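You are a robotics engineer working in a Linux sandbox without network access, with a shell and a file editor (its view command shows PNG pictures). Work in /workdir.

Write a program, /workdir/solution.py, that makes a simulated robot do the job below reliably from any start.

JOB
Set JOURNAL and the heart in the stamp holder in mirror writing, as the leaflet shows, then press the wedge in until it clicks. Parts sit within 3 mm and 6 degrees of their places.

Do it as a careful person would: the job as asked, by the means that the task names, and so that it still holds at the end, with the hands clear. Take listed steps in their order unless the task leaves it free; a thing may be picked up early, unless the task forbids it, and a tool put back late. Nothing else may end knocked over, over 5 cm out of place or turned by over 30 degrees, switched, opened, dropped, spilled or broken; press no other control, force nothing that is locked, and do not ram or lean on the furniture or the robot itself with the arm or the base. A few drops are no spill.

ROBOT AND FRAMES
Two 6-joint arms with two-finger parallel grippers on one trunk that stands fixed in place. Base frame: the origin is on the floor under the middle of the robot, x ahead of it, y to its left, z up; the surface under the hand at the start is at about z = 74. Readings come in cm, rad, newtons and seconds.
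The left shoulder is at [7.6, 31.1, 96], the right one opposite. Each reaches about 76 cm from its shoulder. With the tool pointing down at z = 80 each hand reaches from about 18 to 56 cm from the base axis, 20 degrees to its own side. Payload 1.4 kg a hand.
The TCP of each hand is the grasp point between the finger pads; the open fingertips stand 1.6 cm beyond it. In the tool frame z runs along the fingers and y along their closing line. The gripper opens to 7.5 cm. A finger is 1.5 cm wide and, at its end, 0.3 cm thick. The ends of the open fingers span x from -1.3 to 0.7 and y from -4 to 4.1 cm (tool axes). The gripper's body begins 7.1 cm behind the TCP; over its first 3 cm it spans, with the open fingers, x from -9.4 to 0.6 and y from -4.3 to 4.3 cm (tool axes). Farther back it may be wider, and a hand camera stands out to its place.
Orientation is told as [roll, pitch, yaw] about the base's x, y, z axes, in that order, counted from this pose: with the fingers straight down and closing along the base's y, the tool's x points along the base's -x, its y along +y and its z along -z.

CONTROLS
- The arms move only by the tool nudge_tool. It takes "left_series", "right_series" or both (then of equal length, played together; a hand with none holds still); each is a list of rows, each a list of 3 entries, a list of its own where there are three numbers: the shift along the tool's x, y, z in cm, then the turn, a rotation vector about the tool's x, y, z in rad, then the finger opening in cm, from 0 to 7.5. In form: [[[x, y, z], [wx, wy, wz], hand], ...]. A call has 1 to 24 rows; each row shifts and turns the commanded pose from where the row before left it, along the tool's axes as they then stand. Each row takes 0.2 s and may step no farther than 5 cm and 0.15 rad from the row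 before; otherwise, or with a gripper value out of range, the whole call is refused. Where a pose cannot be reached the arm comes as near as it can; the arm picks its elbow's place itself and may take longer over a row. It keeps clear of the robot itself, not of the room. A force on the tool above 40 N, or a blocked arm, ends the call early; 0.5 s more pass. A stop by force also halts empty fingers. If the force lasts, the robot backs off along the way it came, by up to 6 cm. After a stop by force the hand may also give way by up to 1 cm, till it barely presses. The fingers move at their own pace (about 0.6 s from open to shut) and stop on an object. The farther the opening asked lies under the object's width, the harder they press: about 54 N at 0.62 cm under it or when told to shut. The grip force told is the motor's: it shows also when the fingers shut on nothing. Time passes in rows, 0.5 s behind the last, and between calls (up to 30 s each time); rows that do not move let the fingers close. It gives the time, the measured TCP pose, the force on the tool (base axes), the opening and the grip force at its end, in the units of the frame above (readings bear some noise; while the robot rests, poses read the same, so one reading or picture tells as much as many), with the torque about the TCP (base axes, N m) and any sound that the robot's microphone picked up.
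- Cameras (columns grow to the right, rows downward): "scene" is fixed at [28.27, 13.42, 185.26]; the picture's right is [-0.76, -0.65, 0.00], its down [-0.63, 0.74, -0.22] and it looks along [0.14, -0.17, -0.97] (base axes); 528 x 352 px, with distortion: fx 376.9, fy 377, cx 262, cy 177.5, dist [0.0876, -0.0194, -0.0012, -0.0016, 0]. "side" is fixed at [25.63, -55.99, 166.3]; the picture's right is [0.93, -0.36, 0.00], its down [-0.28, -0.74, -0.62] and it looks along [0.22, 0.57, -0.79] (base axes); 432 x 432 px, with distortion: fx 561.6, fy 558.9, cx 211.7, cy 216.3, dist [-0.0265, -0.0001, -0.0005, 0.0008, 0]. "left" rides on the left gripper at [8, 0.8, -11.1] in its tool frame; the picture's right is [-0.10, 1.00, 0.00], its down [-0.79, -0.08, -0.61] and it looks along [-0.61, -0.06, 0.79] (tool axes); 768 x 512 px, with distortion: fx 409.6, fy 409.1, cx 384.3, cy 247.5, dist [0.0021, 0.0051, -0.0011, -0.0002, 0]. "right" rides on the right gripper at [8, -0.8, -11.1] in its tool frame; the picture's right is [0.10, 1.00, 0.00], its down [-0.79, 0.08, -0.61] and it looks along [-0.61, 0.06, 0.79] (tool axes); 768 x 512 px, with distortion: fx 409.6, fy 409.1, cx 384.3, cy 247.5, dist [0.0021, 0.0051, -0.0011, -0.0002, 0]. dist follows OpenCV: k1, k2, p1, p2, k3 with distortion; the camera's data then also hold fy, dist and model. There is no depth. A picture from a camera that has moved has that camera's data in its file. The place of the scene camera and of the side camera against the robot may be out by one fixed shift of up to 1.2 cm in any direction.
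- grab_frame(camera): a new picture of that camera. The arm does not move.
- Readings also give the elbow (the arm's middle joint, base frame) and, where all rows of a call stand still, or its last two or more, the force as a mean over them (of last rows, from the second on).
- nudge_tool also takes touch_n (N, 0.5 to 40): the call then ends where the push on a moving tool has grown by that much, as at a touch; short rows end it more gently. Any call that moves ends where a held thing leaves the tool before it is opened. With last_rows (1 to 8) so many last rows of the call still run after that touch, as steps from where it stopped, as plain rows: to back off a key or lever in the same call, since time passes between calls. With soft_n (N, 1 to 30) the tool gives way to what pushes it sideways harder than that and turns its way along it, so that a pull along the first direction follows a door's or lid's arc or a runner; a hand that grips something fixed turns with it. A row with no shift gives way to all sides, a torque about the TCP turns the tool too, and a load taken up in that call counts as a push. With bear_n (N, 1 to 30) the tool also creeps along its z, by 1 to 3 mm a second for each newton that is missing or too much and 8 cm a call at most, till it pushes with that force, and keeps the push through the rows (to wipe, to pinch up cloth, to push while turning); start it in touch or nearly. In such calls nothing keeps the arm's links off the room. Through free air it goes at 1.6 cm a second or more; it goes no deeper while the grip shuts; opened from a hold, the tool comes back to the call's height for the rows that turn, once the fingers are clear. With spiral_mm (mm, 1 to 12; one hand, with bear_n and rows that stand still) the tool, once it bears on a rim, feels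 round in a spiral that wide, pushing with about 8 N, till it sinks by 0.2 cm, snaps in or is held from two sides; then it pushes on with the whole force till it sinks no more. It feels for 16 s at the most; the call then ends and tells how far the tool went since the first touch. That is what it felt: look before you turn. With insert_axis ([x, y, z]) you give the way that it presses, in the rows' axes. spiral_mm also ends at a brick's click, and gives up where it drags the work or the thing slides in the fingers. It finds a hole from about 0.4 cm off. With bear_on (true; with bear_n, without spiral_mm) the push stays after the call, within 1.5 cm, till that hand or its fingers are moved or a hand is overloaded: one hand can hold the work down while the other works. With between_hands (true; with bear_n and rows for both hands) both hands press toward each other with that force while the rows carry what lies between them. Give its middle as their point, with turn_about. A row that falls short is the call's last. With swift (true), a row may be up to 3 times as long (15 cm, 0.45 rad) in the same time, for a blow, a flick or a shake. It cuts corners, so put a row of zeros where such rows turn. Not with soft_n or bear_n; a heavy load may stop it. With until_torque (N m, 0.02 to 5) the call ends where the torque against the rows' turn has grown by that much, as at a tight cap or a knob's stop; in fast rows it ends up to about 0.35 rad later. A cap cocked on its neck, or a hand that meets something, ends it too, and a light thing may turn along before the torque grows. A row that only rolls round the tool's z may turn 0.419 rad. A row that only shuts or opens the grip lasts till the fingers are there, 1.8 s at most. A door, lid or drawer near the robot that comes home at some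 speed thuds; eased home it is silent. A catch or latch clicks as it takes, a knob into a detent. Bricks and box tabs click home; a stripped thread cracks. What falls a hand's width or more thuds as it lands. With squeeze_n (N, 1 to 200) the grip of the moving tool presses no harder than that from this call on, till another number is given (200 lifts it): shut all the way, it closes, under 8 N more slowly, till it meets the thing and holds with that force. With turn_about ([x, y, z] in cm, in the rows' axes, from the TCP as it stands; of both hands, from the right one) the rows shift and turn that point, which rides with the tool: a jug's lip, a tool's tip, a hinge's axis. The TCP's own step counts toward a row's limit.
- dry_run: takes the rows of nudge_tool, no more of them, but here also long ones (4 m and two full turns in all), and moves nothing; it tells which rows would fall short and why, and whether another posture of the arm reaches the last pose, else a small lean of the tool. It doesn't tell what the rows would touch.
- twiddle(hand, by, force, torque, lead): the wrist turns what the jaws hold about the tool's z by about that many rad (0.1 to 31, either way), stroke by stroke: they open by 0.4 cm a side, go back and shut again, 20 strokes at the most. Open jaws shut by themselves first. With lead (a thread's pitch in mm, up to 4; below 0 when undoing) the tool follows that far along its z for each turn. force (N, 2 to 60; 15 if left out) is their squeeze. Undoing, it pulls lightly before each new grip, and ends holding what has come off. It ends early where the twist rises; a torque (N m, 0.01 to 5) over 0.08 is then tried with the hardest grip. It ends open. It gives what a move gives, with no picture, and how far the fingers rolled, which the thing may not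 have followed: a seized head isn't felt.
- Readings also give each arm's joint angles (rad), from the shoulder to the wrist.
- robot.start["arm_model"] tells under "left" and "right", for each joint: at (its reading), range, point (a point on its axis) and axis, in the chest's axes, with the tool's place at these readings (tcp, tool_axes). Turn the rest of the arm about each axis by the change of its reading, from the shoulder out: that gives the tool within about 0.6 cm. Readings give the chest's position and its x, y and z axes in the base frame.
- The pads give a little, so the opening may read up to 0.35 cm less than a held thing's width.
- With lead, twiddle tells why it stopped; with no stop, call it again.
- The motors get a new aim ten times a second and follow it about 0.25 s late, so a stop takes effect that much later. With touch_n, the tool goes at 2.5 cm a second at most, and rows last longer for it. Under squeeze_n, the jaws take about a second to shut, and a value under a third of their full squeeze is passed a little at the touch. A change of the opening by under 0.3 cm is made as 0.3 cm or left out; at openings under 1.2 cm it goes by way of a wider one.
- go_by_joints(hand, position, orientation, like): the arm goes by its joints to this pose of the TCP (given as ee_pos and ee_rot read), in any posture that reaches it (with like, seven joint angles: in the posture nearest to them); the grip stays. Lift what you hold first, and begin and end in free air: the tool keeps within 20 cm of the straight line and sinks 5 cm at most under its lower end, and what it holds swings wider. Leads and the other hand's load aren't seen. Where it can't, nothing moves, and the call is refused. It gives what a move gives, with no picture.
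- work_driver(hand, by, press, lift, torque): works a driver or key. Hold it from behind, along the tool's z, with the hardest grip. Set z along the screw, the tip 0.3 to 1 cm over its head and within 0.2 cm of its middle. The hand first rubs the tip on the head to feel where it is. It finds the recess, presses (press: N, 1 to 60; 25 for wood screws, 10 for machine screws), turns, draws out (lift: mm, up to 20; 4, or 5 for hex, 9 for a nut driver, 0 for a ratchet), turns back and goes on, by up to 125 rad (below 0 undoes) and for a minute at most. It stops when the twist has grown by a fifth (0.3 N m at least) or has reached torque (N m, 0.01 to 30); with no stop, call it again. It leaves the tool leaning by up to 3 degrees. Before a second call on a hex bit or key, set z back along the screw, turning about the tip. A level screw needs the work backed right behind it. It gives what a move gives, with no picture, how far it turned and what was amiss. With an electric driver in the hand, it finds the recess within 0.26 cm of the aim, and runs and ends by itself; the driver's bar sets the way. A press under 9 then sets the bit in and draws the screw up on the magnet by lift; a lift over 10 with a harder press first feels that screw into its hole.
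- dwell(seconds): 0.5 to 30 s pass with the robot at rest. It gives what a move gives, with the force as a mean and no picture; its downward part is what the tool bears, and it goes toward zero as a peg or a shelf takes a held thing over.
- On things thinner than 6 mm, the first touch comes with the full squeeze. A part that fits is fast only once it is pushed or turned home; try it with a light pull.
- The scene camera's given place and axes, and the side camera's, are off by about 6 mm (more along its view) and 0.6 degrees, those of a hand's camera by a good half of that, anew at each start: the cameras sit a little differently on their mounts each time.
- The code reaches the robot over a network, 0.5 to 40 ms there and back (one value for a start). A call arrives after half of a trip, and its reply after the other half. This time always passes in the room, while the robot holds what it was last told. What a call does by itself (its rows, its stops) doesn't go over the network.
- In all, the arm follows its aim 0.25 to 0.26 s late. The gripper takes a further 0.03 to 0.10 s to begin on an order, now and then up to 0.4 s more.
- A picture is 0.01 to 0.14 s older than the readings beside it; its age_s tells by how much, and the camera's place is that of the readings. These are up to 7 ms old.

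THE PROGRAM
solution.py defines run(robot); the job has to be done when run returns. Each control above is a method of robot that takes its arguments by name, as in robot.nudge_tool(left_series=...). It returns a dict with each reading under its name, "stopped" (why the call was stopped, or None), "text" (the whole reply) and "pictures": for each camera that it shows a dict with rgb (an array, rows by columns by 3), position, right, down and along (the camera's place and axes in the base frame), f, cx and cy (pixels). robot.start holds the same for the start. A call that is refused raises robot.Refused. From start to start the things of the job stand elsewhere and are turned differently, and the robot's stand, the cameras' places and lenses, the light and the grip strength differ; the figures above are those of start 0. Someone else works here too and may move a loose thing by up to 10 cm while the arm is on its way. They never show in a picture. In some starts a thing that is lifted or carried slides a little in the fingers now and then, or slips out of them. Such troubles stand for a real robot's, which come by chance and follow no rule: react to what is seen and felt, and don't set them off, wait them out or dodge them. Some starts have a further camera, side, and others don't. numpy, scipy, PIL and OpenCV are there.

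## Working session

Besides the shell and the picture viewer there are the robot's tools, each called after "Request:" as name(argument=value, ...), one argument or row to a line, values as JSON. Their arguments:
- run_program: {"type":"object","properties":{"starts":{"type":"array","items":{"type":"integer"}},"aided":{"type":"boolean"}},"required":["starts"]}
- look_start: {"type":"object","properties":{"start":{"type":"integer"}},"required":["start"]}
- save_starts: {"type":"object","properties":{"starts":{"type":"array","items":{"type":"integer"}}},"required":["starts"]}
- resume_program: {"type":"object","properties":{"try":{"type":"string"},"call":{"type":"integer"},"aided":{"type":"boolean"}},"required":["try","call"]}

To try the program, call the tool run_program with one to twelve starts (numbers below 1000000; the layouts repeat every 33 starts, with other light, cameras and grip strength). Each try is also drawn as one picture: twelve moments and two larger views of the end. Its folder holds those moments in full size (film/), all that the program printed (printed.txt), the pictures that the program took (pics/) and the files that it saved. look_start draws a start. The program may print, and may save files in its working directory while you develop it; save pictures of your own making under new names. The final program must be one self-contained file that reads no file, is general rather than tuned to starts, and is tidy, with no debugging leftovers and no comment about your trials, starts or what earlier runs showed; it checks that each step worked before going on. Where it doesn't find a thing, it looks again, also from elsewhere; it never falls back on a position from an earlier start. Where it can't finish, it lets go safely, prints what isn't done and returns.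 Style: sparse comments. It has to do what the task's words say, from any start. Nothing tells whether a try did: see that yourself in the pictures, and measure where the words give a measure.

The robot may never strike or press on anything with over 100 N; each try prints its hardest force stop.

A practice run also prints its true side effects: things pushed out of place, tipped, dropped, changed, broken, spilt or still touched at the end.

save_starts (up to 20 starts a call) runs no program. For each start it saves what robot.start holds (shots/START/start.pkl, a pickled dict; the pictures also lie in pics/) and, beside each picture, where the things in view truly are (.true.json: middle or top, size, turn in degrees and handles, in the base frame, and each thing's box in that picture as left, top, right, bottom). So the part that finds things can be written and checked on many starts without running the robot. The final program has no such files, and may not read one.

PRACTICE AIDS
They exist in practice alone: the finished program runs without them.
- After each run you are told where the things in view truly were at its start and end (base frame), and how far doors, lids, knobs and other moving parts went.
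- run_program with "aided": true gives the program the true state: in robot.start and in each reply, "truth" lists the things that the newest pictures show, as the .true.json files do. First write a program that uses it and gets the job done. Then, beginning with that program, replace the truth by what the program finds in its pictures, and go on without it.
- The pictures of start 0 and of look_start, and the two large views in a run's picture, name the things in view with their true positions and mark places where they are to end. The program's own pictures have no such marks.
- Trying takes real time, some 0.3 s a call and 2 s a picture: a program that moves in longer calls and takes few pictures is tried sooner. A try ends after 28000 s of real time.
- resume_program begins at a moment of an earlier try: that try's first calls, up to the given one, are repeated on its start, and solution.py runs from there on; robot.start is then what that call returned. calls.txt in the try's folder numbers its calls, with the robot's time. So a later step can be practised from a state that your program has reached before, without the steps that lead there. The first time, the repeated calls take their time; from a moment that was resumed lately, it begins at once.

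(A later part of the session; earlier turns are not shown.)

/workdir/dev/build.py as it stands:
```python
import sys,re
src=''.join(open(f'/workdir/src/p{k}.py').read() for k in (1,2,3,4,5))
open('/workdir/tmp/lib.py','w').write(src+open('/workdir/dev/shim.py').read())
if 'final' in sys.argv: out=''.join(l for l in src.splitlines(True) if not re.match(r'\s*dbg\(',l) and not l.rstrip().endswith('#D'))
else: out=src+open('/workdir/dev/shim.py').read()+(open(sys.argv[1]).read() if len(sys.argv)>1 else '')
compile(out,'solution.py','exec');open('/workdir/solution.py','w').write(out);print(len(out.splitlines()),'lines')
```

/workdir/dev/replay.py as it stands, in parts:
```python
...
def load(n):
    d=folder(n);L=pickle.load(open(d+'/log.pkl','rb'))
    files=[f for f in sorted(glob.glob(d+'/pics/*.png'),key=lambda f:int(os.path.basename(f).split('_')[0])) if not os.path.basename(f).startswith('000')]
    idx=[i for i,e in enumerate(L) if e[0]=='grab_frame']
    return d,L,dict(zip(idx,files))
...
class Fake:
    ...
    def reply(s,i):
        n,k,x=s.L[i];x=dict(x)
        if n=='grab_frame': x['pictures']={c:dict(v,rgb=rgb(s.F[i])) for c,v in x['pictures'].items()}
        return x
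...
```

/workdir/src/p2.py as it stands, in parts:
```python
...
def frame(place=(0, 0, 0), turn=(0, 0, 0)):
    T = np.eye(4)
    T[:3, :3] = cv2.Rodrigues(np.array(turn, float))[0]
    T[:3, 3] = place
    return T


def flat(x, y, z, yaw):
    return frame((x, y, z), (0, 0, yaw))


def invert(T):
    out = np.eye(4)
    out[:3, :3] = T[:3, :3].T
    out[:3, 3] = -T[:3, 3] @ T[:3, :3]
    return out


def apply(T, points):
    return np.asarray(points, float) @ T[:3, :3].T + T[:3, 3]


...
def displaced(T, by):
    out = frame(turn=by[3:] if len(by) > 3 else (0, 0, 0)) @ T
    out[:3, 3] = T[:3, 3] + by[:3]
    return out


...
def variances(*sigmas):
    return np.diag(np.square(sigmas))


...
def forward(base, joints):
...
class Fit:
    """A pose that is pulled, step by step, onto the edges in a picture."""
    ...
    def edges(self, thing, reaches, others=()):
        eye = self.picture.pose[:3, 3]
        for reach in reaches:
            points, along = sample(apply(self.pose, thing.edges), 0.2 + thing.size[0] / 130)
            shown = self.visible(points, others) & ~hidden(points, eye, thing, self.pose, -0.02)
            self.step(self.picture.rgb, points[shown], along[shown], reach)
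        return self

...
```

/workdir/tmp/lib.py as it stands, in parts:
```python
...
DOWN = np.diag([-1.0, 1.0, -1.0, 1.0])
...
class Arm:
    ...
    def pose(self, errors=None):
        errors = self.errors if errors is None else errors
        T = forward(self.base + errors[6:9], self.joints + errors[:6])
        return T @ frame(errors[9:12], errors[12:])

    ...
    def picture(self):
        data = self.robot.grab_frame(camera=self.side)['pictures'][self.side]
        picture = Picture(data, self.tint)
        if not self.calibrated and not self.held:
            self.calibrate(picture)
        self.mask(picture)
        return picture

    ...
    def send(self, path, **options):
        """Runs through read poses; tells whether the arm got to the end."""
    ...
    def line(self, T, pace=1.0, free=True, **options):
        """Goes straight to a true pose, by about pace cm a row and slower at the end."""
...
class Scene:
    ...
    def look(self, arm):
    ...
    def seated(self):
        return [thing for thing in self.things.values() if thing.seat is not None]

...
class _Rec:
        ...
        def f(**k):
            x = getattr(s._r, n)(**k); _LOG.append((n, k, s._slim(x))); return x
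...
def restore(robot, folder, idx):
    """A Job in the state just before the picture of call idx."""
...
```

View /workdir/tmp/a.png

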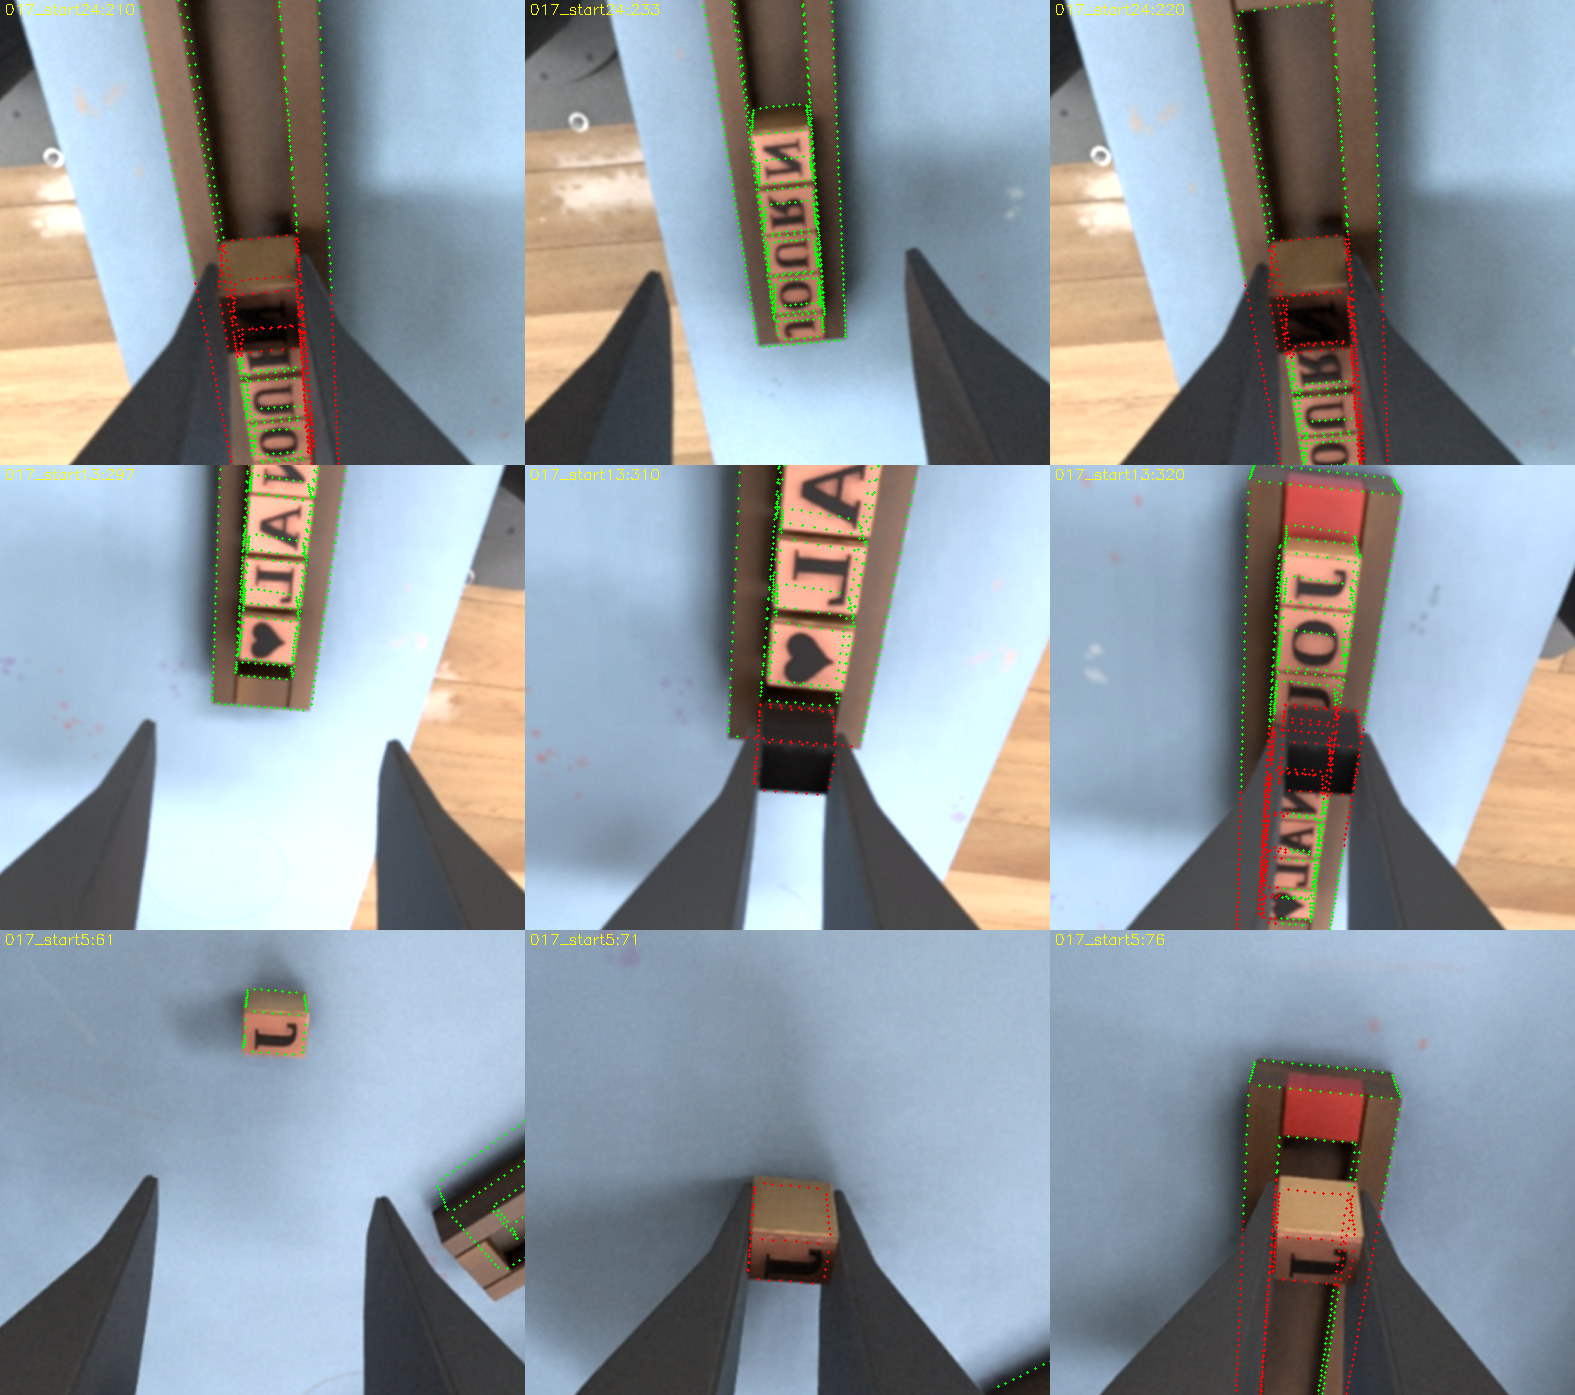

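```bash
cd /workdir && cat > tmp/j.py <<'EOF'
import sys,pickle,numpy as np
sys.path[:0]=['/workdir/tmp']; import lib
L=pickle.load(open(f'runs/{sys.argv[1]}/log.pkl','rb')); side=sys.argv[2]
for i in range(int(sys.argv[3]),int(sys.argv[4])+1):
    n,k,r=L[i]; rows=k.get(side+'_series')
    print(i,n[:5],len(rows) if rows else '',np.array(r[side+'_ee_pos']),np.round(r[side+'_joint angles'],3).tolist(),r[side+'_wrist_force'],r[side+'_opening'],(r['text'].split('elbow:')[-1].split('\n',1)[-1][:150].replace('\n',' | ') if len(sys.argv)>5 else ''))
EOF
python tmp/j.py 017_start24 right 252 260; python tmp/j.py 017_start5 right 60 73; python - <<'EOF'
import pickle
L=pickle.load(open('runs/017_start10/log.pkl','rb')); print(L[140][2]['text'][290:900]); print(L[139][2]['right_ee_pos'],L[139][2]['left_ee_pos'])
EOF
python dev/sn.py 1 2 017_start10:134 017_start10:137 017_start24:253 017_start5:61 | grep -v like
```

```text
252 nudge 22 [38.62  9.48 84.51] [0.962, 1.185, 0.0, 0.52, 1.433, 1.559, -1.443] [-6.5, -8.8, -1.7] 4.99 
60 nudge 22 [38.35 10.01 83.52] [0.976, 1.127, 0.0, 0.675, 1.281, 1.58, -1.29] [5.4, 6.8, 0.5] 5.0 
0]
left hand out of reach, approached as far as the arm can: row 16 (row 16: the arm would meet the other arm; short by 0.9 cm and 0.017 rad)
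right_ee_pos: [26.13, -0.14, 84.86]
right_ee_rot: [0.024, 0.204, 2.145]
right_wrist_force: [0.6, 2.6, 0.3]
right_moment: [-0.01, -0.01, -0.02]
right_opening: 7.5
right_grasp_force: 0.0
right_joint angles: [1.15, 0.635, 0.0, 1.567, 1.07, 1.728, -0.981]
right_elbow: [13.2, -13.89, 117.2]
left joints allow a turn about the tool's z of: [0.0, -0.349]
chest position: [-0.0, -0.01, 96.0]
chest axes: [[1.0, 0.0, 0.0], [0.0, 1.0, 0.0], [0.0, 0.0, 1.0]]
134   hand N 1.00 32 [ 0.01  0.01 -0.   -0.    0.01  0.  ]
134    holder 0.35 150 ends 8 30 True
134  look left   w [0. 0. 0.]
137  look right   w [0. 0. 0.]
253    holder 0.75 212 ends 15 18 True
253  look right ho0.8 A1.0 U@3.41,-0.06 R@1.75,0.01 N@-0.05,0.02 w [-0.03  0.01  0.01]
61    holder 0.68 238 ends 18 21 True
61  look right ho0.7 J0.9  w [-0.01 -0.    0.02]Traceback (most recent call last):
  File "/workdir/tmp/j.py", line 6, in <module>
    print(i,n[:5],len(rows) if rows else '',np.array(r[side+'_ee_pos']),np.round(r[side+'_joint angles'],3).tolist(),r[side+'_wrist_force'],r[side+'_opening'],(r['text'].split('elbow:')[-1].split('\n',1)[-1][:150].replace('\n',' | ') if len(sys.argv)>5 else ''))
                                                     ~^^^^^^^^^^^^^^^^
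KeyError: 'right_ee_pos'
Traceback (most recent call last):
  File "/workdir/tmp/j.py", line 6, in <module>
    print(i,n[:5],len(rows) if rows else '',np.array(r[side+'_ee_pos']),np.round(r[side+'_joint angles'],3).tolist(),r[side+'_wrist_force'],r[side+'_opening'],(r['text'].split('elbow:')[-1].split('\n',1)[-1][:150].replace('\n',' | ') if len(sys.argv)>5 else ''))
                                                     ~^^^^^^^^^^^^^^^^
KeyError: 'right_ee_pos'
Traceback (most recent call last):
  File "<stdin>", line 2, in <module>
KeyError: 'right_ee_pos'
```

View /workdir/tmp/a.png

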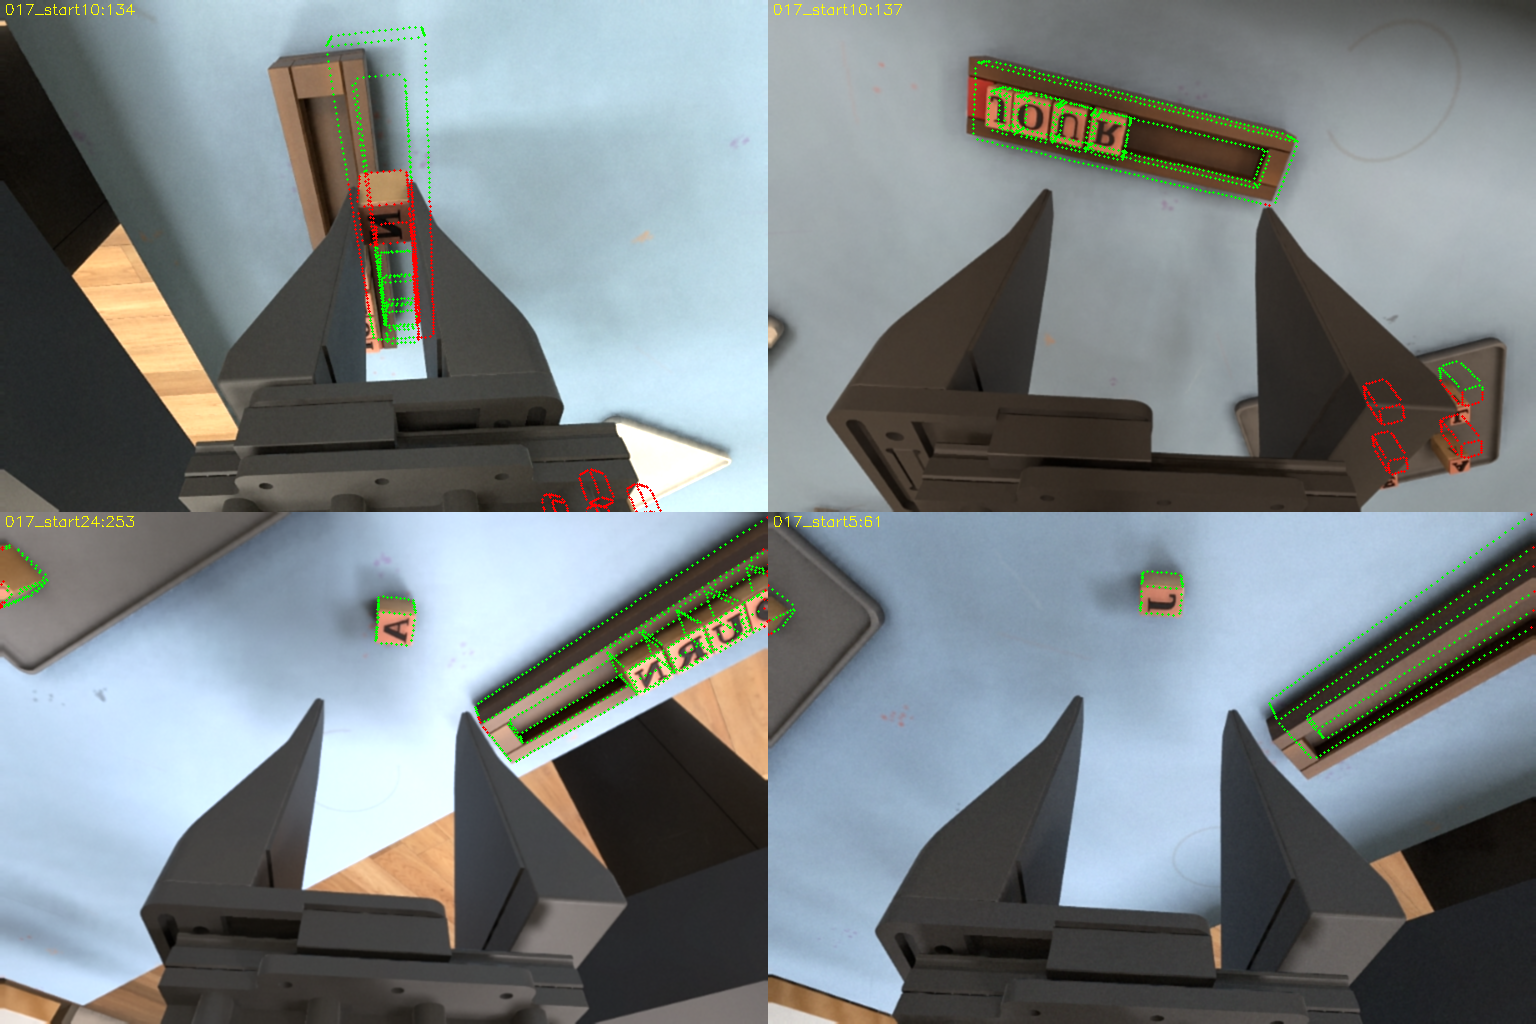

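```bash
cd /workdir && sed -i 's/^    print(i,n\[:5\]/    if side+"_ee_pos" in r: print(i,n[:5]/' tmp/j.py && python tmp/j.py 017_start24 right 252 260; python tmp/j.py 017_start5 right 60 73; grep -v -e ends -e like runs/017_start10/dbg.txt | grep -e "look left" -e PICK -e INSERT | head -40 | cut -c1-130
```

```text
252 nudge 22 [38.62  9.48 84.51] [0.962, 1.185, 0.0, 0.52, 1.433, 1.559, -1.443] [-6.5, -8.8, -1.7] 4.99 
254 nudge 5 [39.5   8.39 79.32] [0.937, 1.143, 0.0, 0.808, 1.18, 1.562, -1.473] [-2.2, -2.2, 0.2] 3.39 
255 nudge 5 [39.4   8.67 76.96] [0.942, 1.187, 0.0, 0.819, 1.131, 1.564, -1.473] [-0.2, -0.5, -1.0] 3.39 
256 nudge 1 [39.43  8.68 76.89] [0.942, 1.197, 0.0, 0.798, 1.147, 1.564, -1.477] [4.2, 5.3, 0.7] 3.39 
257 nudge 1 [39.33  8.61 76.56] [0.942, 1.197, 0.0, 0.815, 1.133, 1.564, -1.475] [2.1, 1.3, 0.8] 1.71 
259 nudge 16 [30.16 -3.26 81.46] [0.918, 0.642, 0.0, 1.656, 0.878, 1.581, -0.693] [1.6, 2.0, -0.8] 1.71 
60 nudge 22 [38.35 10.01 83.52] [0.976, 1.127, 0.0, 0.675, 1.281, 1.58, -1.29] [5.4, 6.8, 0.5] 5.0 
62 nudge 5 [39.81  8.05 78.74] [0.935, 1.121, 0.0, 0.88, 1.094, 1.59, -1.356] [-1.4, -0.4, -0.2] 3.4 
63 nudge 1 [39.62  8.29 78.83] [0.939, 1.121, 0.0, 0.878, 1.096, 1.583, -1.354] [-2.6, -3.0, -2.0] 3.4 
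64 nudge 1 [40.22  8.36 79.11] [0.932, 1.129, 0.0, 0.85, 1.105, 1.588, -1.36] [6.1, 9.3, -1.7] 3.4 
65 nudge 1 [39.92  8.23 78.84] [0.935, 1.122, 0.0, 0.873, 1.094, 1.59, -1.354] [4.5, 6.0, 0.2] 3.4 
66 nudge 5 [39.87  8.46 76.62] [0.937, 1.168, 0.0, 0.873, 1.052, 1.587, -1.351] [-0.6, -1.1, 0.4] 3.4 
67 nudge 1 [39.9   8.49 76.62] [0.939, 1.164, 0.0, 0.878, 1.047, 1.588, -1.351] [4.7, 5.1, -0.8] 3.4 
68 nudge 1 [39.99  8.49 76.75] [0.937, 1.162, 0.0, 0.878, 1.047, 1.588, -1.351] [6.3, 9.1, -1.8] 3.4 
69 nudge 1 [39.57  8.33 76.16] [0.941, 1.162, 0.0, 0.901, 1.031, 1.587, -1.349] [0.2, 0.9, -1.5] 3.4 
70 nudge 1 [39.62  8.45 76.37] [0.942, 1.164, 0.0, 0.892, 1.04, 1.588, -1.349] [-6.3, -8.5, 0.9] 1.71 
72 nudge 17 [28.41 -3.84 81.19] [0.939, 0.541, 0.0, 1.826, 0.735, 1.58, -0.6] [-0.5, -0.7, 0.3] 1.71 
  5  look left N0.7 A0.7 L0.8 E0.9 J0.7  w [-0. -0. -0.]
  7  look left O1.0 N1.0 A0.8 E0.9 L0.9 J0.8  w [ 0.02 -0.01 -0.  ]
  9  look left O0.8 N0.8 E0.9 L1.0  w [-0.    0.    0.03]
 16 PICK holder right [38.31 -5.74 73.99] -1.14 tilt 0.00 span 3.64 at [ 0.1  -0.    2.45]
 32 PICK J left [51.04 20.17 74.4 ] -0.99 tilt 0.00 span 1.80 at [-0.6   0.    3.09]
 35  look left O0.9 J0.9  w [ 0.06 -0.    0.01]
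 43  look left O0.9 N0.9 E0.9  w [0.06 0.04 0.  ]
 45  look left ho0.7  w [-0.   -0.    0.02]
 45 INSERT J [-4.02  2.12  4.42] 0.05
 48  look left ho0.8  w [0.   0.05 0.02]
 58  look left ho0.8 J@6.37,0.04 w [-0.    0.    0.01]
 58 PICK O left [45.77 16.5  74.4 ] -1.01 tilt 0.00 span 1.80 at [-0.34  0.    3.09]
 60  look left ho0.7 O0.9  w [-0.01 -0.01 -0.05]
 66  look left   w [0. 0. 0.]
 68  look left ho0.7  w [-0. -0. -0.]
 68 INSERT O [-3.42 -0.09  4.75] 0.05
 71  look left ho0.7  w [-0.   -0.03  0.02]
 80  look left ho0.8 J@6.19,0.01 O@4.74,0.00 w [0.   0.   0.01]
 80 PICK U right [ 46.95 -26.88  74.42] -2.14 tilt 0.00 span 1.80 at [-0.01  0.    3.09]
 89 INSERT U [ 3.93 -2.74  4.86] 0.05
104 PICK R right [ 51.99 -30.19  74.41] -2.14 tilt 0.00 span 1.80 at [0.01 0.   3.09]
112 INSERT R [ 3.51 -0.13  4.81] 0.05
125 PICK N left [42.73 21.3  74.4 ] -1.02 tilt 0.00 span 1.80 at [-0.36  0.    3.09]
128  look left N1.0 E0.8  w [-0.01  0.02 -0.04]
132  look left L0.9 E0.9  w [-0.02  0.04 -0.06]
134  look left   w [0. 0. 0.]
134 INSERT N [-3.33 -0.06  4.44] 28.33
143  look left   w [0. 0. 0.]
143 INSERT N [-8.86  4.5   6.24] 28.33
150  look left   w [0. 0. 0.]
150 INSERT N [-8.71  4.67  6.44] 28.33
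157  look left   w [0. 0. 0.]
157 INSERT N [-8.92  4.62  6.32] 28.33
164  look left   w [0. 0. 0.]
164 INSERT N [-8.87  4.52  6.54] 28.33
169  look left   w [0. 0. 0.]
174  look left N1.0 A0.8 L0.8  w [ 0.01 -0.03  0.  ]
```

```bash
cd /workdir && cat > tmp/x1.py <<'EOF'

def _run(robot):
    global _ECHO
    job, arm = restore(robot, '/workdir/runs/017_start24', 253)
    scene = job.scene; A = job.things['A']
    scene.look(arm)
    tool = flat(-0.02, 0, 3.09, 0) @ DOWN
    T = A.pose @ tool
    def meas(tag):
        p = arm.picture(); pose = A.pose
        best = max((Fit(p, displaced(pose, (a, b, c)), variances(1, 1, 1, .01, .01, .05)).edges(A, (4, 3, 2, 2)) for a in (-.4, 0, .4) for b in (-.4, 0, .4) for c in (0, .5)), key=lambda f: f.quality)
        t = arm.pose()
        print(tag, arm.joints.round(3).tolist(), 'q %.2f' % best.quality, 'seen-pred', (invert(t) @ best.pose)[:3, 3] - (invert(t) @ pose)[:3, 3], 'at', (invert(T) @ t)[:3, 3])
    meas('standoff')
    arm.order = 3.4
    for x, z in ((-0.8, -5.5), (-0.8, -4), (0.3, -4), (0.3, -2.3), (0, -1), (0, 0), (0, -2.3), (-1, -2.3), (-1, -5), (-0.8, -7.2)):
        arm.line(T @ frame((x, 0, z)), 1.0); meas((x, z))
EOF
python dev/build.py tmp/x1.py
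```

```text
1617 lines
```

Request:
resume_program(
  try="017_start24",
  call=252,
)

```text
start 24: the program ran to its end; ended at 362 s after 26 calls; force stops 0; side effects: none; picture: runs/018_start24/film.png
truly, at the start (base frame, cm): stamp holder middle [68.2, -3.9, 75.0], turned -98.0 degrees; letter j block middle [55.8, 9.2, 75.6], turned -102.0 degrees; letter o block middle [49.9, 10.4, 75.6], turned -102.0 degrees; letter u block middle [57.9, -22.3, 75.6], turned -117.0 degrees; letter r block middle [63.3, -25.0, 75.6], turned -117.0 degrees; letter n block middle [51.0, 15.8, 75.6], turned -102.0 degrees; letter a block middle [58.0, 19.9, 75.6], turned -102.0 degrees; letter l block middle [52.1, 21.1, 75.6], turned -102.0 degrees; heart block middle [55.5, -27.3, 75.6], turned -117.0 degrees; locking wedge middle [53.0, -32.2, 75.5], turned -117.0 degrees; letter t block middle [58.4, -34.9, 75.6], turned -117.0 degrees
truly, at the end (base frame, cm): stamp holder middle [30.1, -0.2, 75.0], turned -89.0 degrees; letter j block middle [30.2, -6.6, 76.2], turned -89.0 degrees; letter o block middle [30.2, -5.1, 76.2], turned -89.0 degrees; letter u block middle [30.2, -3.5, 76.2], turned -89.0 degrees; letter r block middle [30.1, -1.9, 76.2], turned -89.0 degrees; letter n block middle [30.1, -0.1, 76.2], turned -89.0 degrees; letter a block middle [39.1, 8.3, 75.3], turned -44.0 degrees; letter l block middle [52.1, 21.1, 75.6], turned -102.0 degrees; heart block middle [58.0, -25.6, 75.6], turned -117.0 degrees; locking wedge middle [53.0, -32.2, 75.5], turned -117.0 degrees; grey type tray middle [53.9, 15.1, 74.4], turned -102.0 degrees; letter e block middle [56.9, 14.5, 75.6], turned -102.0 degrees; white type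 tray middle [58.1, -28.6, 74.4], turned -117.0 degrees; letter s block middle [60.8, -29.9, 75.6], turned -117.0 degrees
standoff [0.962, 1.185, 0.52, 1.433, 0.012, -1.443] q 0.95 seen-pred [ 0.09 -0.03 -0.29] at [ 1.03  0.17 -7.45]
(-0.8, -5.5) [0.752, 1.105, 0.766, 1.271, 0.007, 1.47] q 0.83 seen-pred [-0.05  0.05 -0.36] at [-1.05 -0.18 -5.2 ]
(-0.8, -4) [0.757, 1.115, 0.787, 1.232, 0.009, 1.473] q 0.91 seen-pred [ 0.17  0.05 -0.19] at [-0.78  0.07 -4.2 ]
(0.3, -4) [0.777, 1.126, 0.782, 1.239, 0.009, 1.491] q 0.88 seen-pred [ 0.34  0.01 -0.2 ] at [ 0.25 -0.1  -3.79]
(0.3, -2.3) [0.778, 1.134, 0.826, 1.183, 0.009, 1.492] q 0.84 seen-pred [ 0.29 -0.01 -0.19] at [ 0.3  -0.09 -2.3 ]
(0, -1) [0.773, 1.154, 0.843, 1.147, 0.009, 1.489] q 0.89 seen-pred [ 0.11 -0.08 -0.23] at [ 0.04 -0.06 -0.9 ]
(0, 0) [0.777, 1.162, 0.864, 1.108, 0.009, 1.487] q 0.85 seen-pred [ 0.3  -0.09 -0.17] at [0.24 0.09 0.01]
(0, -2.3) [0.773, 1.136, 0.829, 1.175, 0.009, 1.485] q 0.93 seen-pred [ 0.14  0.02 -0.44] at [ 0.04 -0.03 -2.12]
(-1, -2.3) [0.75, 1.143, 0.81, 1.187, 0.009, 1.466] q 0.91 seen-pred [-0.01  0.   -0.22] at [-1.13  0.05 -2.25]
(-1, -5) [0.752, 1.107, 0.778, 1.255, 0.009, 1.47] q 0.81 seen-pred [ 0.11 -0.01 -0.26] at [-1.02 -0.13 -4.81]
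(-0.8, -7.2) [0.756, 1.114, 0.653, 1.37, 0.011, 1.473] q 0.89 seen-pred [ 0.36 -0.   -0.51] at [-0.8   0.12 -7.63]
calls 24 real 16
```

```bash
cd /workdir && cat > tmp/x2.py <<'EOF'

def _run(robot):
    job, arm = restore(robot, '/workdir/runs/017_start24', 233)
    scene = job.scene; H = job.holder
    scene.look(arm)
    q0 = arm.joints.copy(); rec = []
    inside = lambda pose: [(t, pose @ t.seat) for t in scene.seated()]
    for j in range(6):
        step = (0.004, 0.006, 0.006, 0.008, 0.008, 0.012)[j]
        for k in (4, 3, 2, 1, 0, -1, -2, -3, -4, -3, -2, -1, 0, 1, 2, 3, 4, 0):
            q = q0.copy(); q[j] += k * step
            arm.send([forward(arm.base, q)])
            p = arm.picture()
            f = Fit(p, H.pose, variances(.5, .5, .5, .02, .02, .02)).edges(H, (6, 3, 2, 2), inside(H.pose))
            rec.append((j, k, q, arm.joints.copy(), arm.pose(), f.pose, f.quality, np.array(arm.reply['left_ee_pos']), arm.reply['left_wrist_force']))
    _pk.dump((rec, H.pose, arm.errors), open('rec.pkl', 'wb'))
EOF
python dev/build.py tmp/x2.py
```

```text
1616 lines
```

Request:
resume_program(
  try="017_start24",
  call=232,
)

```text
start 24: the program ran to its end; ended at 396 s after 220 calls; force stops 0; side effects: none; picture: runs/019_start24/film.png
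truly, at the start (base frame, cm): stamp holder middle [68.2, -3.9, 75.0], turned -98.0 degrees; letter j block middle [55.8, 9.2, 75.6], turned -102.0 degrees; letter o block middle [49.9, 10.4, 75.6], turned -102.0 degrees; letter u block middle [57.9, -22.3, 75.6], turned -117.0 degrees; letter r block middle [63.3, -25.0, 75.6], turned -117.0 degrees; letter n block middle [51.0, 15.8, 75.6], turned -102.0 degrees; letter a block middle [58.0, 19.9, 75.6], turned -102.0 degrees; letter l block middle [52.1, 21.1, 75.6], turned -102.0 degrees; heart block middle [55.5, -27.3, 75.6], turned -117.0 degrees; locking wedge middle [53.0, -32.2, 75.5], turned -117.0 degrees; letter t block middle [58.4, -34.9, 75.6], turned -117.0 degrees
truly, at the end (base frame, cm): stamp holder middle [30.1, -0.2, 75.0], turned -89.0 degrees; letter j block middle [30.2, -6.6, 76.2], turned -89.0 degrees; letter o block middle [30.2, -5.1, 76.2], turned -89.0 degrees; letter u block middle [30.2, -3.5, 76.2], turned -89.0 degrees; letter r block middle [30.1, -1.9, 76.2], turned -89.0 degrees; letter n block middle [30.1, -0.1, 76.2], turned -89.0 degrees; letter a block middle [58.0, 19.9, 75.6], turned -102.0 degrees; letter l block middle [52.1, 21.1, 75.6], turned -102.0 degrees; heart block middle [58.0, -25.6, 75.6], turned -117.0 degrees; locking wedge middle [53.0, -32.2, 75.5], turned -117.0 degrees; grey type tray middle [53.9, 15.1, 74.4], turned -102.0 degrees; letter e block middle [56.9, 14.5, 75.6], turned -102.0 degrees; letter t block middle [58.4, -34.9, 75.6], turned -117.0 degrees; white type tray middle [58.1, -28.6, 74.4], turned -117.0 degrees; letter s block middle [60.8, -29.9, 75.6], turned -117.0 degrees
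calls 218 real 89
```

```bash
cd /workdir && cat > tmp/an.py <<'EOF'
import sys,pickle,numpy as np
sys.path[:0]=['/workdir/tmp']; from lib import *
rec,H,err=pickle.load(open('runs/019_start24/rec.pkl','rb'))
base=np.array([6,30,96.]); P=apply(H,(-2,0,2))
q0=rec[0][3]
def tp(q): return apply(invert(forward(base+err[6:9],q+err[:6])),P)
for j in range(6):
    print('joint',j)
    Jv=(tp(q0+1e-3*np.eye(6)[j])-tp(q0))/1e-3
    for r in rec:
        if r[0]!=j: continue
        _,k,q,qr,T,F,qual,ee,f=r
        seen=apply(invert(T)@F,(-2,0,2)); pred=apply(invert(T),P); d=seen-pred
        print(f'{k:2d} cmd {1e3*(q-q0)[j]:5.0f} read',np.round(1e3*(qr-q0)).astype(int),f'true-read {1e3*d@Jv/(Jv@Jv):5.1f}',d.round(2),f'{qual:.1f}',f)
EOF
python tmp/an.py
```

```text
joint 0
 4 cmd     4 read [0 0 0 0 0 0] true-read  -4.5 [-0.01  0.22  0.03] 0.7 [0.4, -1.4, 0.9]
 3 cmd     0 read [0 2 0 0 0 0] true-read  -4.4 [0.02 0.19 0.11] 0.7 [-0.5, -0.1, -0.9]
 2 cmd    -4 read [-4  2 -4  2  0  0] true-read  -0.4 [-0.09  0.09  0.08] 0.7 [-3.2, 4.4, -0.7]
 1 cmd    -8 read [-5  2 -4  2  0 -2] true-read   1.4 [-0.16  0.06  0.09] 0.7 [0.5, 0.1, 0.9]
 0 cmd   -12 read [-9  2  3 -2  0  2] true-read   0.5 [-0.04  0.01  0.07] 0.9 [0.7, -0.7, 0.0]
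-1 cmd   -16 read [-11   2   3  -2   0   0] true-read   1.4 [-0.11  0.02  0.13] 0.8 [0.8, -0.9, 0.1]
-2 cmd   -20 read [-18   2   3  -2   0   2] true-read   0.6 [-0.09  0.04  0.11] 0.7 [0.6, 0.3, 0.6]
-3 cmd   -24 read [-23   2   3  -2   0  -2] true-read   0.6 [-0.04  0.    0.11] 0.8 [-0.1, 1.3, 0.0]
-4 cmd   -28 read [-26   0   3  -2   0   0] true-read   0.6 [-0.11  0.06  0.06] 0.7 [0.0, 0.4, -0.2]
-3 cmd   -24 read [-25   2   3  -2   0   0] true-read  -0.9 [-0.02  0.06  0.11] 0.7 [-1.1, 1.8, 0.0]
-2 cmd   -20 read [-21   0   3  -2   0   2] true-read  -5.1 [0.02 0.22 0.01] 0.8 [1.5, -4.0, 0.2]
-1 cmd   -16 read [-18   2   3  -2   0   4] true-read  -4.8 [0.04 0.2  0.09] 0.7 [-0.5, -0.1, 0.0]
 0 cmd   -12 read [-12   2   3  -2   0   2] true-read  -4.4 [0.05 0.17 0.09] 0.7 [-2.1, 1.1, -0.2]
 1 cmd    -8 read [-11   2  -2   2   0   2] true-read  -2.7 [-0.02  0.14  0.1 ] 0.7 [-0.7, 0.7, -1.0]
 2 cmd    -4 read [-4  2 -2  0  0  2] true-read  -4.2 [-0.02  0.22  0.08] 0.6 [-2.2, 2.9, 0.5]
 3 cmd     0 read [-4  2  0  2  0  2] true-read  -4.0 [0.1  0.11 0.1 ] 0.6 [0.4, 0.5, -0.6]
 4 cmd     4 read [2 2 0 2 0 2] true-read  -4.8 [0.12 0.13 0.11] 0.6 [-0.5, 1.4, 0.4]
 0 cmd   -12 read [-7  2  0  2  0  0] true-read  -0.2 [ 0.02 -0.    0.05] 0.9 [-0.1, 0.3, -0.8]
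joint 1
 4 cmd    24 read [-9 11  8 -5  0  2] true-read  -1.3 [-0.07  0.02  0.1 ] 0.7 [3.4, -4.8, 0.9]
 3 cmd    18 read [-11  11   8  -2   2   2] true-read  -0.4 [-0.07  0.01  0.06] 0.7 [0.0, 1.1, -0.5]
 2 cmd    12 read [-11  11   5   0   0   0] true-read  -0.2 [-0.1  -0.02  0.05] 0.8 [-0.5, 1.8, -0.2]
 1 cmd     6 read [-11   9   3   0  -1   0] true-read   1.9 [-0.18  0.04  0.01] 0.7 [3.9, -3.9, 0.0]
 0 cmd     0 read [-11   6   5  -2   0   0] true-read   0.3 [-0.12  0.03  0.06] 0.8 [1.4, -2.1, -0.1]
-1 cmd    -6 read [-11   0   5  -7  -1   0] true-read   1.6 [-0.22  0.09  0.07] 0.7 [0.8, -0.8, 0.4]
-2 cmd   -12 read [-11   0   1   2   0   0] true-read  -1.0 [0.01 0.   0.04] 0.9 [-0.7, 1.2, -1.0]
-3 cmd   -18 read [-11  -8  -4   4   0  -2] true-read  -0.7 [-0.07  0.01  0.08] 0.8 [0.6, 0.5, -0.5]
-4 cmd   -24 read [-12 -12  -4   4   2  -2] true-read   0.2 [-0.05  0.06  0.04] 0.7 [0.8, -0.6, -0.3]
-3 cmd   -18 read [ -9 -10  -2   0  -1   0] true-read  -1.0 [0.01 0.06 0.07] 0.7 [-4.2, 5.6, -1.4]
-2 cmd   -12 read [-12 -10   0  -3   0  -2] true-read  -1.9 [-0.02 -0.01  0.1 ] 0.9 [1.3, -0.8, -0.5]
-1 cmd    -6 read [-12 -10   3  -3   2  -2] true-read  -1.0 [-0.04  0.05  0.08] 0.7 [0.1, 0.6, -0.3]
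 0 cmd     0 read [-11  -5   1  -2   0  -2] true-read   0.7 [-0.11  0.12  0.06] 0.7 [-0.2, 0.4, 0.3]
 1 cmd     6 read [-11  -5   7  -7   0  -2] true-read  -0.8 [-0.    0.08  0.07] 0.7 [-0.1, -0.2, 0.3]
 2 cmd    12 read [-11  11   3   0   0  -2] true-read  -1.1 [-0.01  0.06  0.08] 0.7 [-1.1, 2.0, -0.3]
 3 cmd    18 read [-11  11   3  -5   0  -2] true-read  -0.8 [-0.05  0.06  0.09] 0.7 [1.7, 0.1, 0.5]
 4 cmd    24 read [-14  21   3  -3   0   0] true-read  -3.2 [ 0.07 -0.05  0.1 ] 0.8 [-3.3, 4.5, -1.3]
 0 cmd     0 read [-9  9  3 -3 -1  0] true-read   1.4 [-0.01  0.15 -0.01] 0.7 [0.5, -2.2, -0.5]
joint 2
 4 cmd    31 read [-12   4  22   4  -1   2] true-read  -1.5 [ 0.05 -0.01  0.07] 0.8 [0.3, 0.3, 0.5]
 3 cmd    25 read [-11   0  29  -7   0   4] true-read   0.6 [-0.01  0.09  0.06] 0.7 [-3.6, 5.2, -0.1]
 2 cmd    19 read [-11   0  14   0   0   4] true-read   0.7 [-0.03  0.08  0.07] 0.7 [-2.2, 2.4, -0.1]
 1 cmd    13 read [-12   2  14  -9  -1   4] true-read   0.8 [-0.07  0.02  0.06] 0.7 [-2.4, 4.1, -0.8]
 0 cmd     7 read [-11   2   8 -10   0   2] true-read   2.3 [-0.09  0.11  0.05] 0.7 [2.4, -1.7, 0.2]
-1 cmd     1 read [-11   4  -6   0   0   2] true-read  -0.5 [0.02 0.07 0.12] 0.6 [-1.4, 2.4, -0.6]
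-2 cmd    -5 read [-12   2  -9  -2   2   0] true-read   3.0 [-0.07  0.18  0.02] 0.7 [3.7, -4.4, -0.7]
-3 cmd   -11 read [-12   2 -13  -3   0   2] true-read   5.6 [-0.33  0.11  0.12] 0.8 [3.0, -4.8, -0.5]
-4 cmd   -17 read [-11   4 -27   5   0   2] true-read   4.3 [-0.28  0.09  0.16] 0.7 [-2.1, 3.3, -0.6]
-3 cmd   -11 read [-12   2 -20  -2   0   2] true-read   1.4 [-0.07  0.08  0.07] 0.7 [2.4, -3.8, 0.0]
-2 cmd    -5 read [-11   2 -13  -2   0   2] true-read   3.6 [-0.13  0.16  0.04] 0.6 [1.7, -2.7, 0.2]
-1 cmd     1 read [-9  4  1 -2  0  0] true-read  -2.0 [0.14 0.07 0.06] 0.7 [-3.6, 5.3, -0.4]
 0 cmd     7 read [-11   2   5  -5   0   2] true-read  -0.2 [0.02 0.06 0.07] 0.7 [-0.3, -0.5, 0.2]
 1 cmd    13 read [-11   2   8  -5   2   2] true-read   1.7 [-0.06  0.11  0.06] 0.7 [3.2, -5.6, -0.8]
 2 cmd    19 read [-9  2 19 -7  0  2] true-read   0.1 [0.02 0.11 0.07] 0.7 [-0.1, 0.6, 1.2]
 3 cmd    25 read [-11   2  26  -7   2   2] true-read  -0.2 [0.03 0.07 0.05] 0.7 [-4.1, 4.4, -0.7]
 4 cmd    31 read [-11   0  33 -10   2   2] true-read   1.2 [-0.01  0.1   0.01] 0.7 [3.2, -4.9, -0.7]
 0 cmd     7 read [-12   2   0  -2   2   0] true-read   0.8 [-0.04  0.07  0.07] 0.7 [-0.1, 0.0, -0.6]
joint 3
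 4 cmd    27 read [-11   2   3  28   0   0] true-read   0.8 [-0.01  0.03  0.06] 0.8 [-1.5, 2.9, -0.3]
 3 cmd    19 read [-11   2   3  19  -1   2] true-read   3.4 [-0.05  0.11  0.09] 0.8 [1.6, -2.4, 0.7]
 2 cmd    11 read [-11   2   5  12   2   0] true-read   1.3 [0.03 0.1  0.11] 0.8 [-2.1, 2.8, -0.7]
 1 cmd     3 read [-12   2  -2   9   2   0] true-read   3.7 [-0.06  0.12  0.07] 0.7 [-0.3, -1.4, -0.7]
 0 cmd    -5 read [-11   2  -2   4  -3   0] true-read   3.6 [-0.08  0.08  0.07] 0.7 [-0.3, -0.2, -0.7]
-1 cmd   -13 read [-14   2   0  -9   0  -2] true-read   5.1 [-0.15  0.08  0.08] 0.7 [0.0, 1.9, 1.2]
-2 cmd   -21 read [-12   2   1 -17   0   0] true-read   3.1 [-0.05  0.1   0.09] 0.7 [1.6, -1.7, 0.7]
-3 cmd   -29 read [-11   2   3 -28  -1   0] true-read   4.2 [-0.06  0.14  0.08] 0.6 [2.1, -3.2, 0.4]
-4 cmd   -37 read [-12   0   8 -37  -1   0] true-read   4.0 [-0.07  0.1   0.13] 0.6 [1.0, -0.6, -0.1]
-3 cmd   -29 read [-11   0   8 -35  -1   0] true-read   2.6 [-0.02  0.12  0.05] 0.7 [0.2, -2.0, -0.2]
-2 cmd   -21 read [-14  -1   8 -26   0   0] true-read   5.2 [-0.18  0.04  0.06] 0.7 [4.3, -5.2, 0.1]
-1 cmd   -13 read [-12   0   7 -19   2   0] true-read   2.7 [-0.02  0.11  0.07] 0.7 [0.7, -0.8, -0.5]
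 0 cmd    -5 read [-11   0   7  -9  -1   0] true-read   2.4 [-0.01  0.11  0.1 ] 0.7 [-0.2, -1.5, 0.2]
 1 cmd     3 read [-9  0  3  5  0  0] true-read   2.4 [0.01 0.15 0.04] 0.7 [-3.5, 4.7, -1.5]
 2 cmd    11 read [-11   0   3  12   2  -2] true-read   2.4 [-0.01  0.12  0.06] 0.7 [-1.9, 1.4, -0.1]
 3 cmd    19 read [-11   0   3  23  -1   0] true-read   1.0 [0.01 0.05 0.06] 0.7 [-1.1, 1.9, -0.2]
 4 cmd    27 read [-14   2   1  28   4  -2] true-read  -0.1 [0.03 0.02 0.08] 0.7 [-4.0, 8.0, -0.4]
 0 cmd    -5 read [-9 -1  5 -2 -1  0] true-read   9.5 [-0.19  0.27  0.14] 0.7 [4.9, -8.0, -0.3]
joint 4
 4 cmd    32 read [-9  0 10 -5 26  2] true-read  -6.7 [0.07 0.18 0.1 ] 0.7 [-0.2, -0.9, -0.8]
 3 cmd    24 read [-12   0   8  -3  25   0] true-read  -1.6 [-0.02  0.07  0.04] 0.7 [-3.1, 5.5, -0.3]
 2 cmd    16 read [-9  0  5  0 16  0] true-read  -3.7 [0.01 0.12 0.07] 0.7 [-0.7, 0.9, 0.4]
 1 cmd     8 read [-12   0   5   0  16   0] true-read   0.5 [-0.06  0.04  0.08] 0.7 [0.3, 1.4, -0.1]
 0 cmd     0 read [-12   0   5   0   7   4] true-read   1.3 [-0.07  0.02  0.07] 0.7 [-3.4, 4.3, -0.2]
-1 cmd    -8 read [-12   0   1   0  -1   4] true-read   0.5 [-0.08  0.05  0.07] 0.7 [2.3, -1.5, -0.6]
-2 cmd   -16 read [-12   0   1  -2 -10   4] true-read   0.8 [-0.12  0.06  0.06] 0.7 [0.5, -1.2, -0.5]
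-3 cmd   -24 read [-11   0   5  -5 -17   4] true-read  -1.3 [-0.02  0.07  0.08] 0.8 [0.6, -0.6, -0.3]
-4 cmd   -32 read [-12   0   3  -5 -26   4] true-read   0.8 [-0.12  0.06  0.03] 0.7 [-0.8, 2.2, 0.4]
-3 cmd   -24 read [ -7   2   3  -3 -24   4] true-read  -7.8 [0.12 0.19 0.09] 0.7 [-4.4, 5.6, -0.3]
-2 cmd   -16 read [ -9   0   3  -7 -19   4] true-read  -5.0 [-0.03  0.19  0.04] 0.7 [-0.4, 0.2, -0.3]
-1 cmd    -8 read [-11   0   3  -2 -10   4] true-read  -3.2 [0.03 0.1  0.07] 0.7 [-1.1, 0.4, 0.2]
 0 cmd     0 read [-9  2 -2  2 -1  4] true-read  -8.0 [0.07 0.22 0.06] 0.7 [-5.1, 7.1, -1.1]
 1 cmd     8 read [-14   2  -2   0   5   2] true-read   0.8 [-0.08  0.04  0.08] 0.7 [2.5, -1.8, 0.1]
 2 cmd    16 read [-12   2   0   0  14   2] true-read  -3.3 [0.05 0.09 0.13] 0.7 [-1.3, 0.3, 0.4]
 3 cmd    24 read [-12   2  -2   0  21   2] true-read  -3.6 [-0.    0.13  0.08] 0.7 [0.1, 0.5, 0.3]
 4 cmd    32 read [-12   2  -2   0  30   2] true-read  -4.9 [-0.    0.17  0.05] 0.6 [-1.8, 1.2, 0.1]
 0 cmd     0 read [-12   2   0  -3   5   2] true-read   0.1 [-0.06  0.05  0.09] 0.7 [0.7, -0.1, 0.0]
joint 5
 4 cmd    48 read [-11   2   1  -3   4  44] true-read -22.4 [-0.33  0.17  0.15] 0.7 [0.6, -1.6, 0.2]
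 3 cmd    36 read [-11   2   0  -2   2  37] true-read -16.9 [-0.01  0.11  0.06] 0.7 [-1.0, 2.1, 0.7]
 2 cmd    24 read [-12   2   0  -3   2  30] true-read -14.4 [-0.06  0.1   0.08] 0.7 [1.5, -0.5, -0.1]
 1 cmd    12 read [-12   2   1  -2   2  19] true-read  -9.0 [-0.02  0.06  0.08] 0.6 [1.2, -1.3, 0.9]
 0 cmd     0 read [-12   2   0  -2   2   5] true-read -12.2 [-0.04  0.08  0.05] 0.7 [-0.3, 0.8, -0.2]
-1 cmd   -12 read [-12   2   0  -2   2  -7] true-read -14.6 [-0.01  0.1   0.08] 0.8 [-0.4, 0.3, -0.2]
-2 cmd   -24 read [-11   2   0  -2   2 -19] true-read -18.2 [-0.    0.12  0.08] 0.7 [0.5, 1.5, 1.7]
-3 cmd   -36 read [-12   2   0  -2   2 -35] true-read -11.4 [0.   0.07 0.08] 0.8 [-1.3, 2.1, 0.0]
-4 cmd   -48 read [-12   4  -2   0   2 -42] true-read  -5.8 [-0.04  0.04  0.1 ] 0.8 [-4.3, 7.0, -0.5]
-3 cmd   -36 read [-11   4  -2  -2   2 -35] true-read -13.9 [0.01 0.09 0.14] 0.8 [-3.0, 5.0, -1.0]
-2 cmd   -24 read [-12   2  -2  -5   2 -31] true-read -18.1 [-0.1   0.12  0.07] 0.8 [0.5, -0.4, 0.3]
-1 cmd   -12 read [-14   2   5  -5   2 -14] true-read  -4.2 [0.02 0.03 0.05] 0.8 [-2.7, 4.2, -1.1]
 0 cmd     0 read [-14   2   5  -5   2  -2] true-read  -2.6 [-0.05  0.02  0.11] 0.7 [-0.1, 0.4, -0.2]
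 1 cmd    12 read [-14   2   5  -3   2   9] true-read   3.1 [ 0.05 -0.02  0.05] 0.8 [4.0, -4.7, -0.1]
 2 cmd    24 read [-12   2   3  -5   2  23] true-read -15.3 [-0.02  0.1   0.08] 0.7 [-0.6, 0.7, -0.1]
 3 cmd    36 read [-12   2   3  -5   2  35] true-read -15.5 [-0.02  0.1   0.07] 0.7 [-2.6, 4.6, -0.7]
 4 cmd    48 read [-12   2   3  -5   2  45] true-read -14.0 [-0.03  0.09  0.06] 0.7 [-0.1, -0.8, 1.0]
 0 cmd     0 read [-14   2   3  -2   4   0] true-read  -7.2 [-0.02  0.05  0.06] 0.7 [-1.2, 1.0, -0.1]
```

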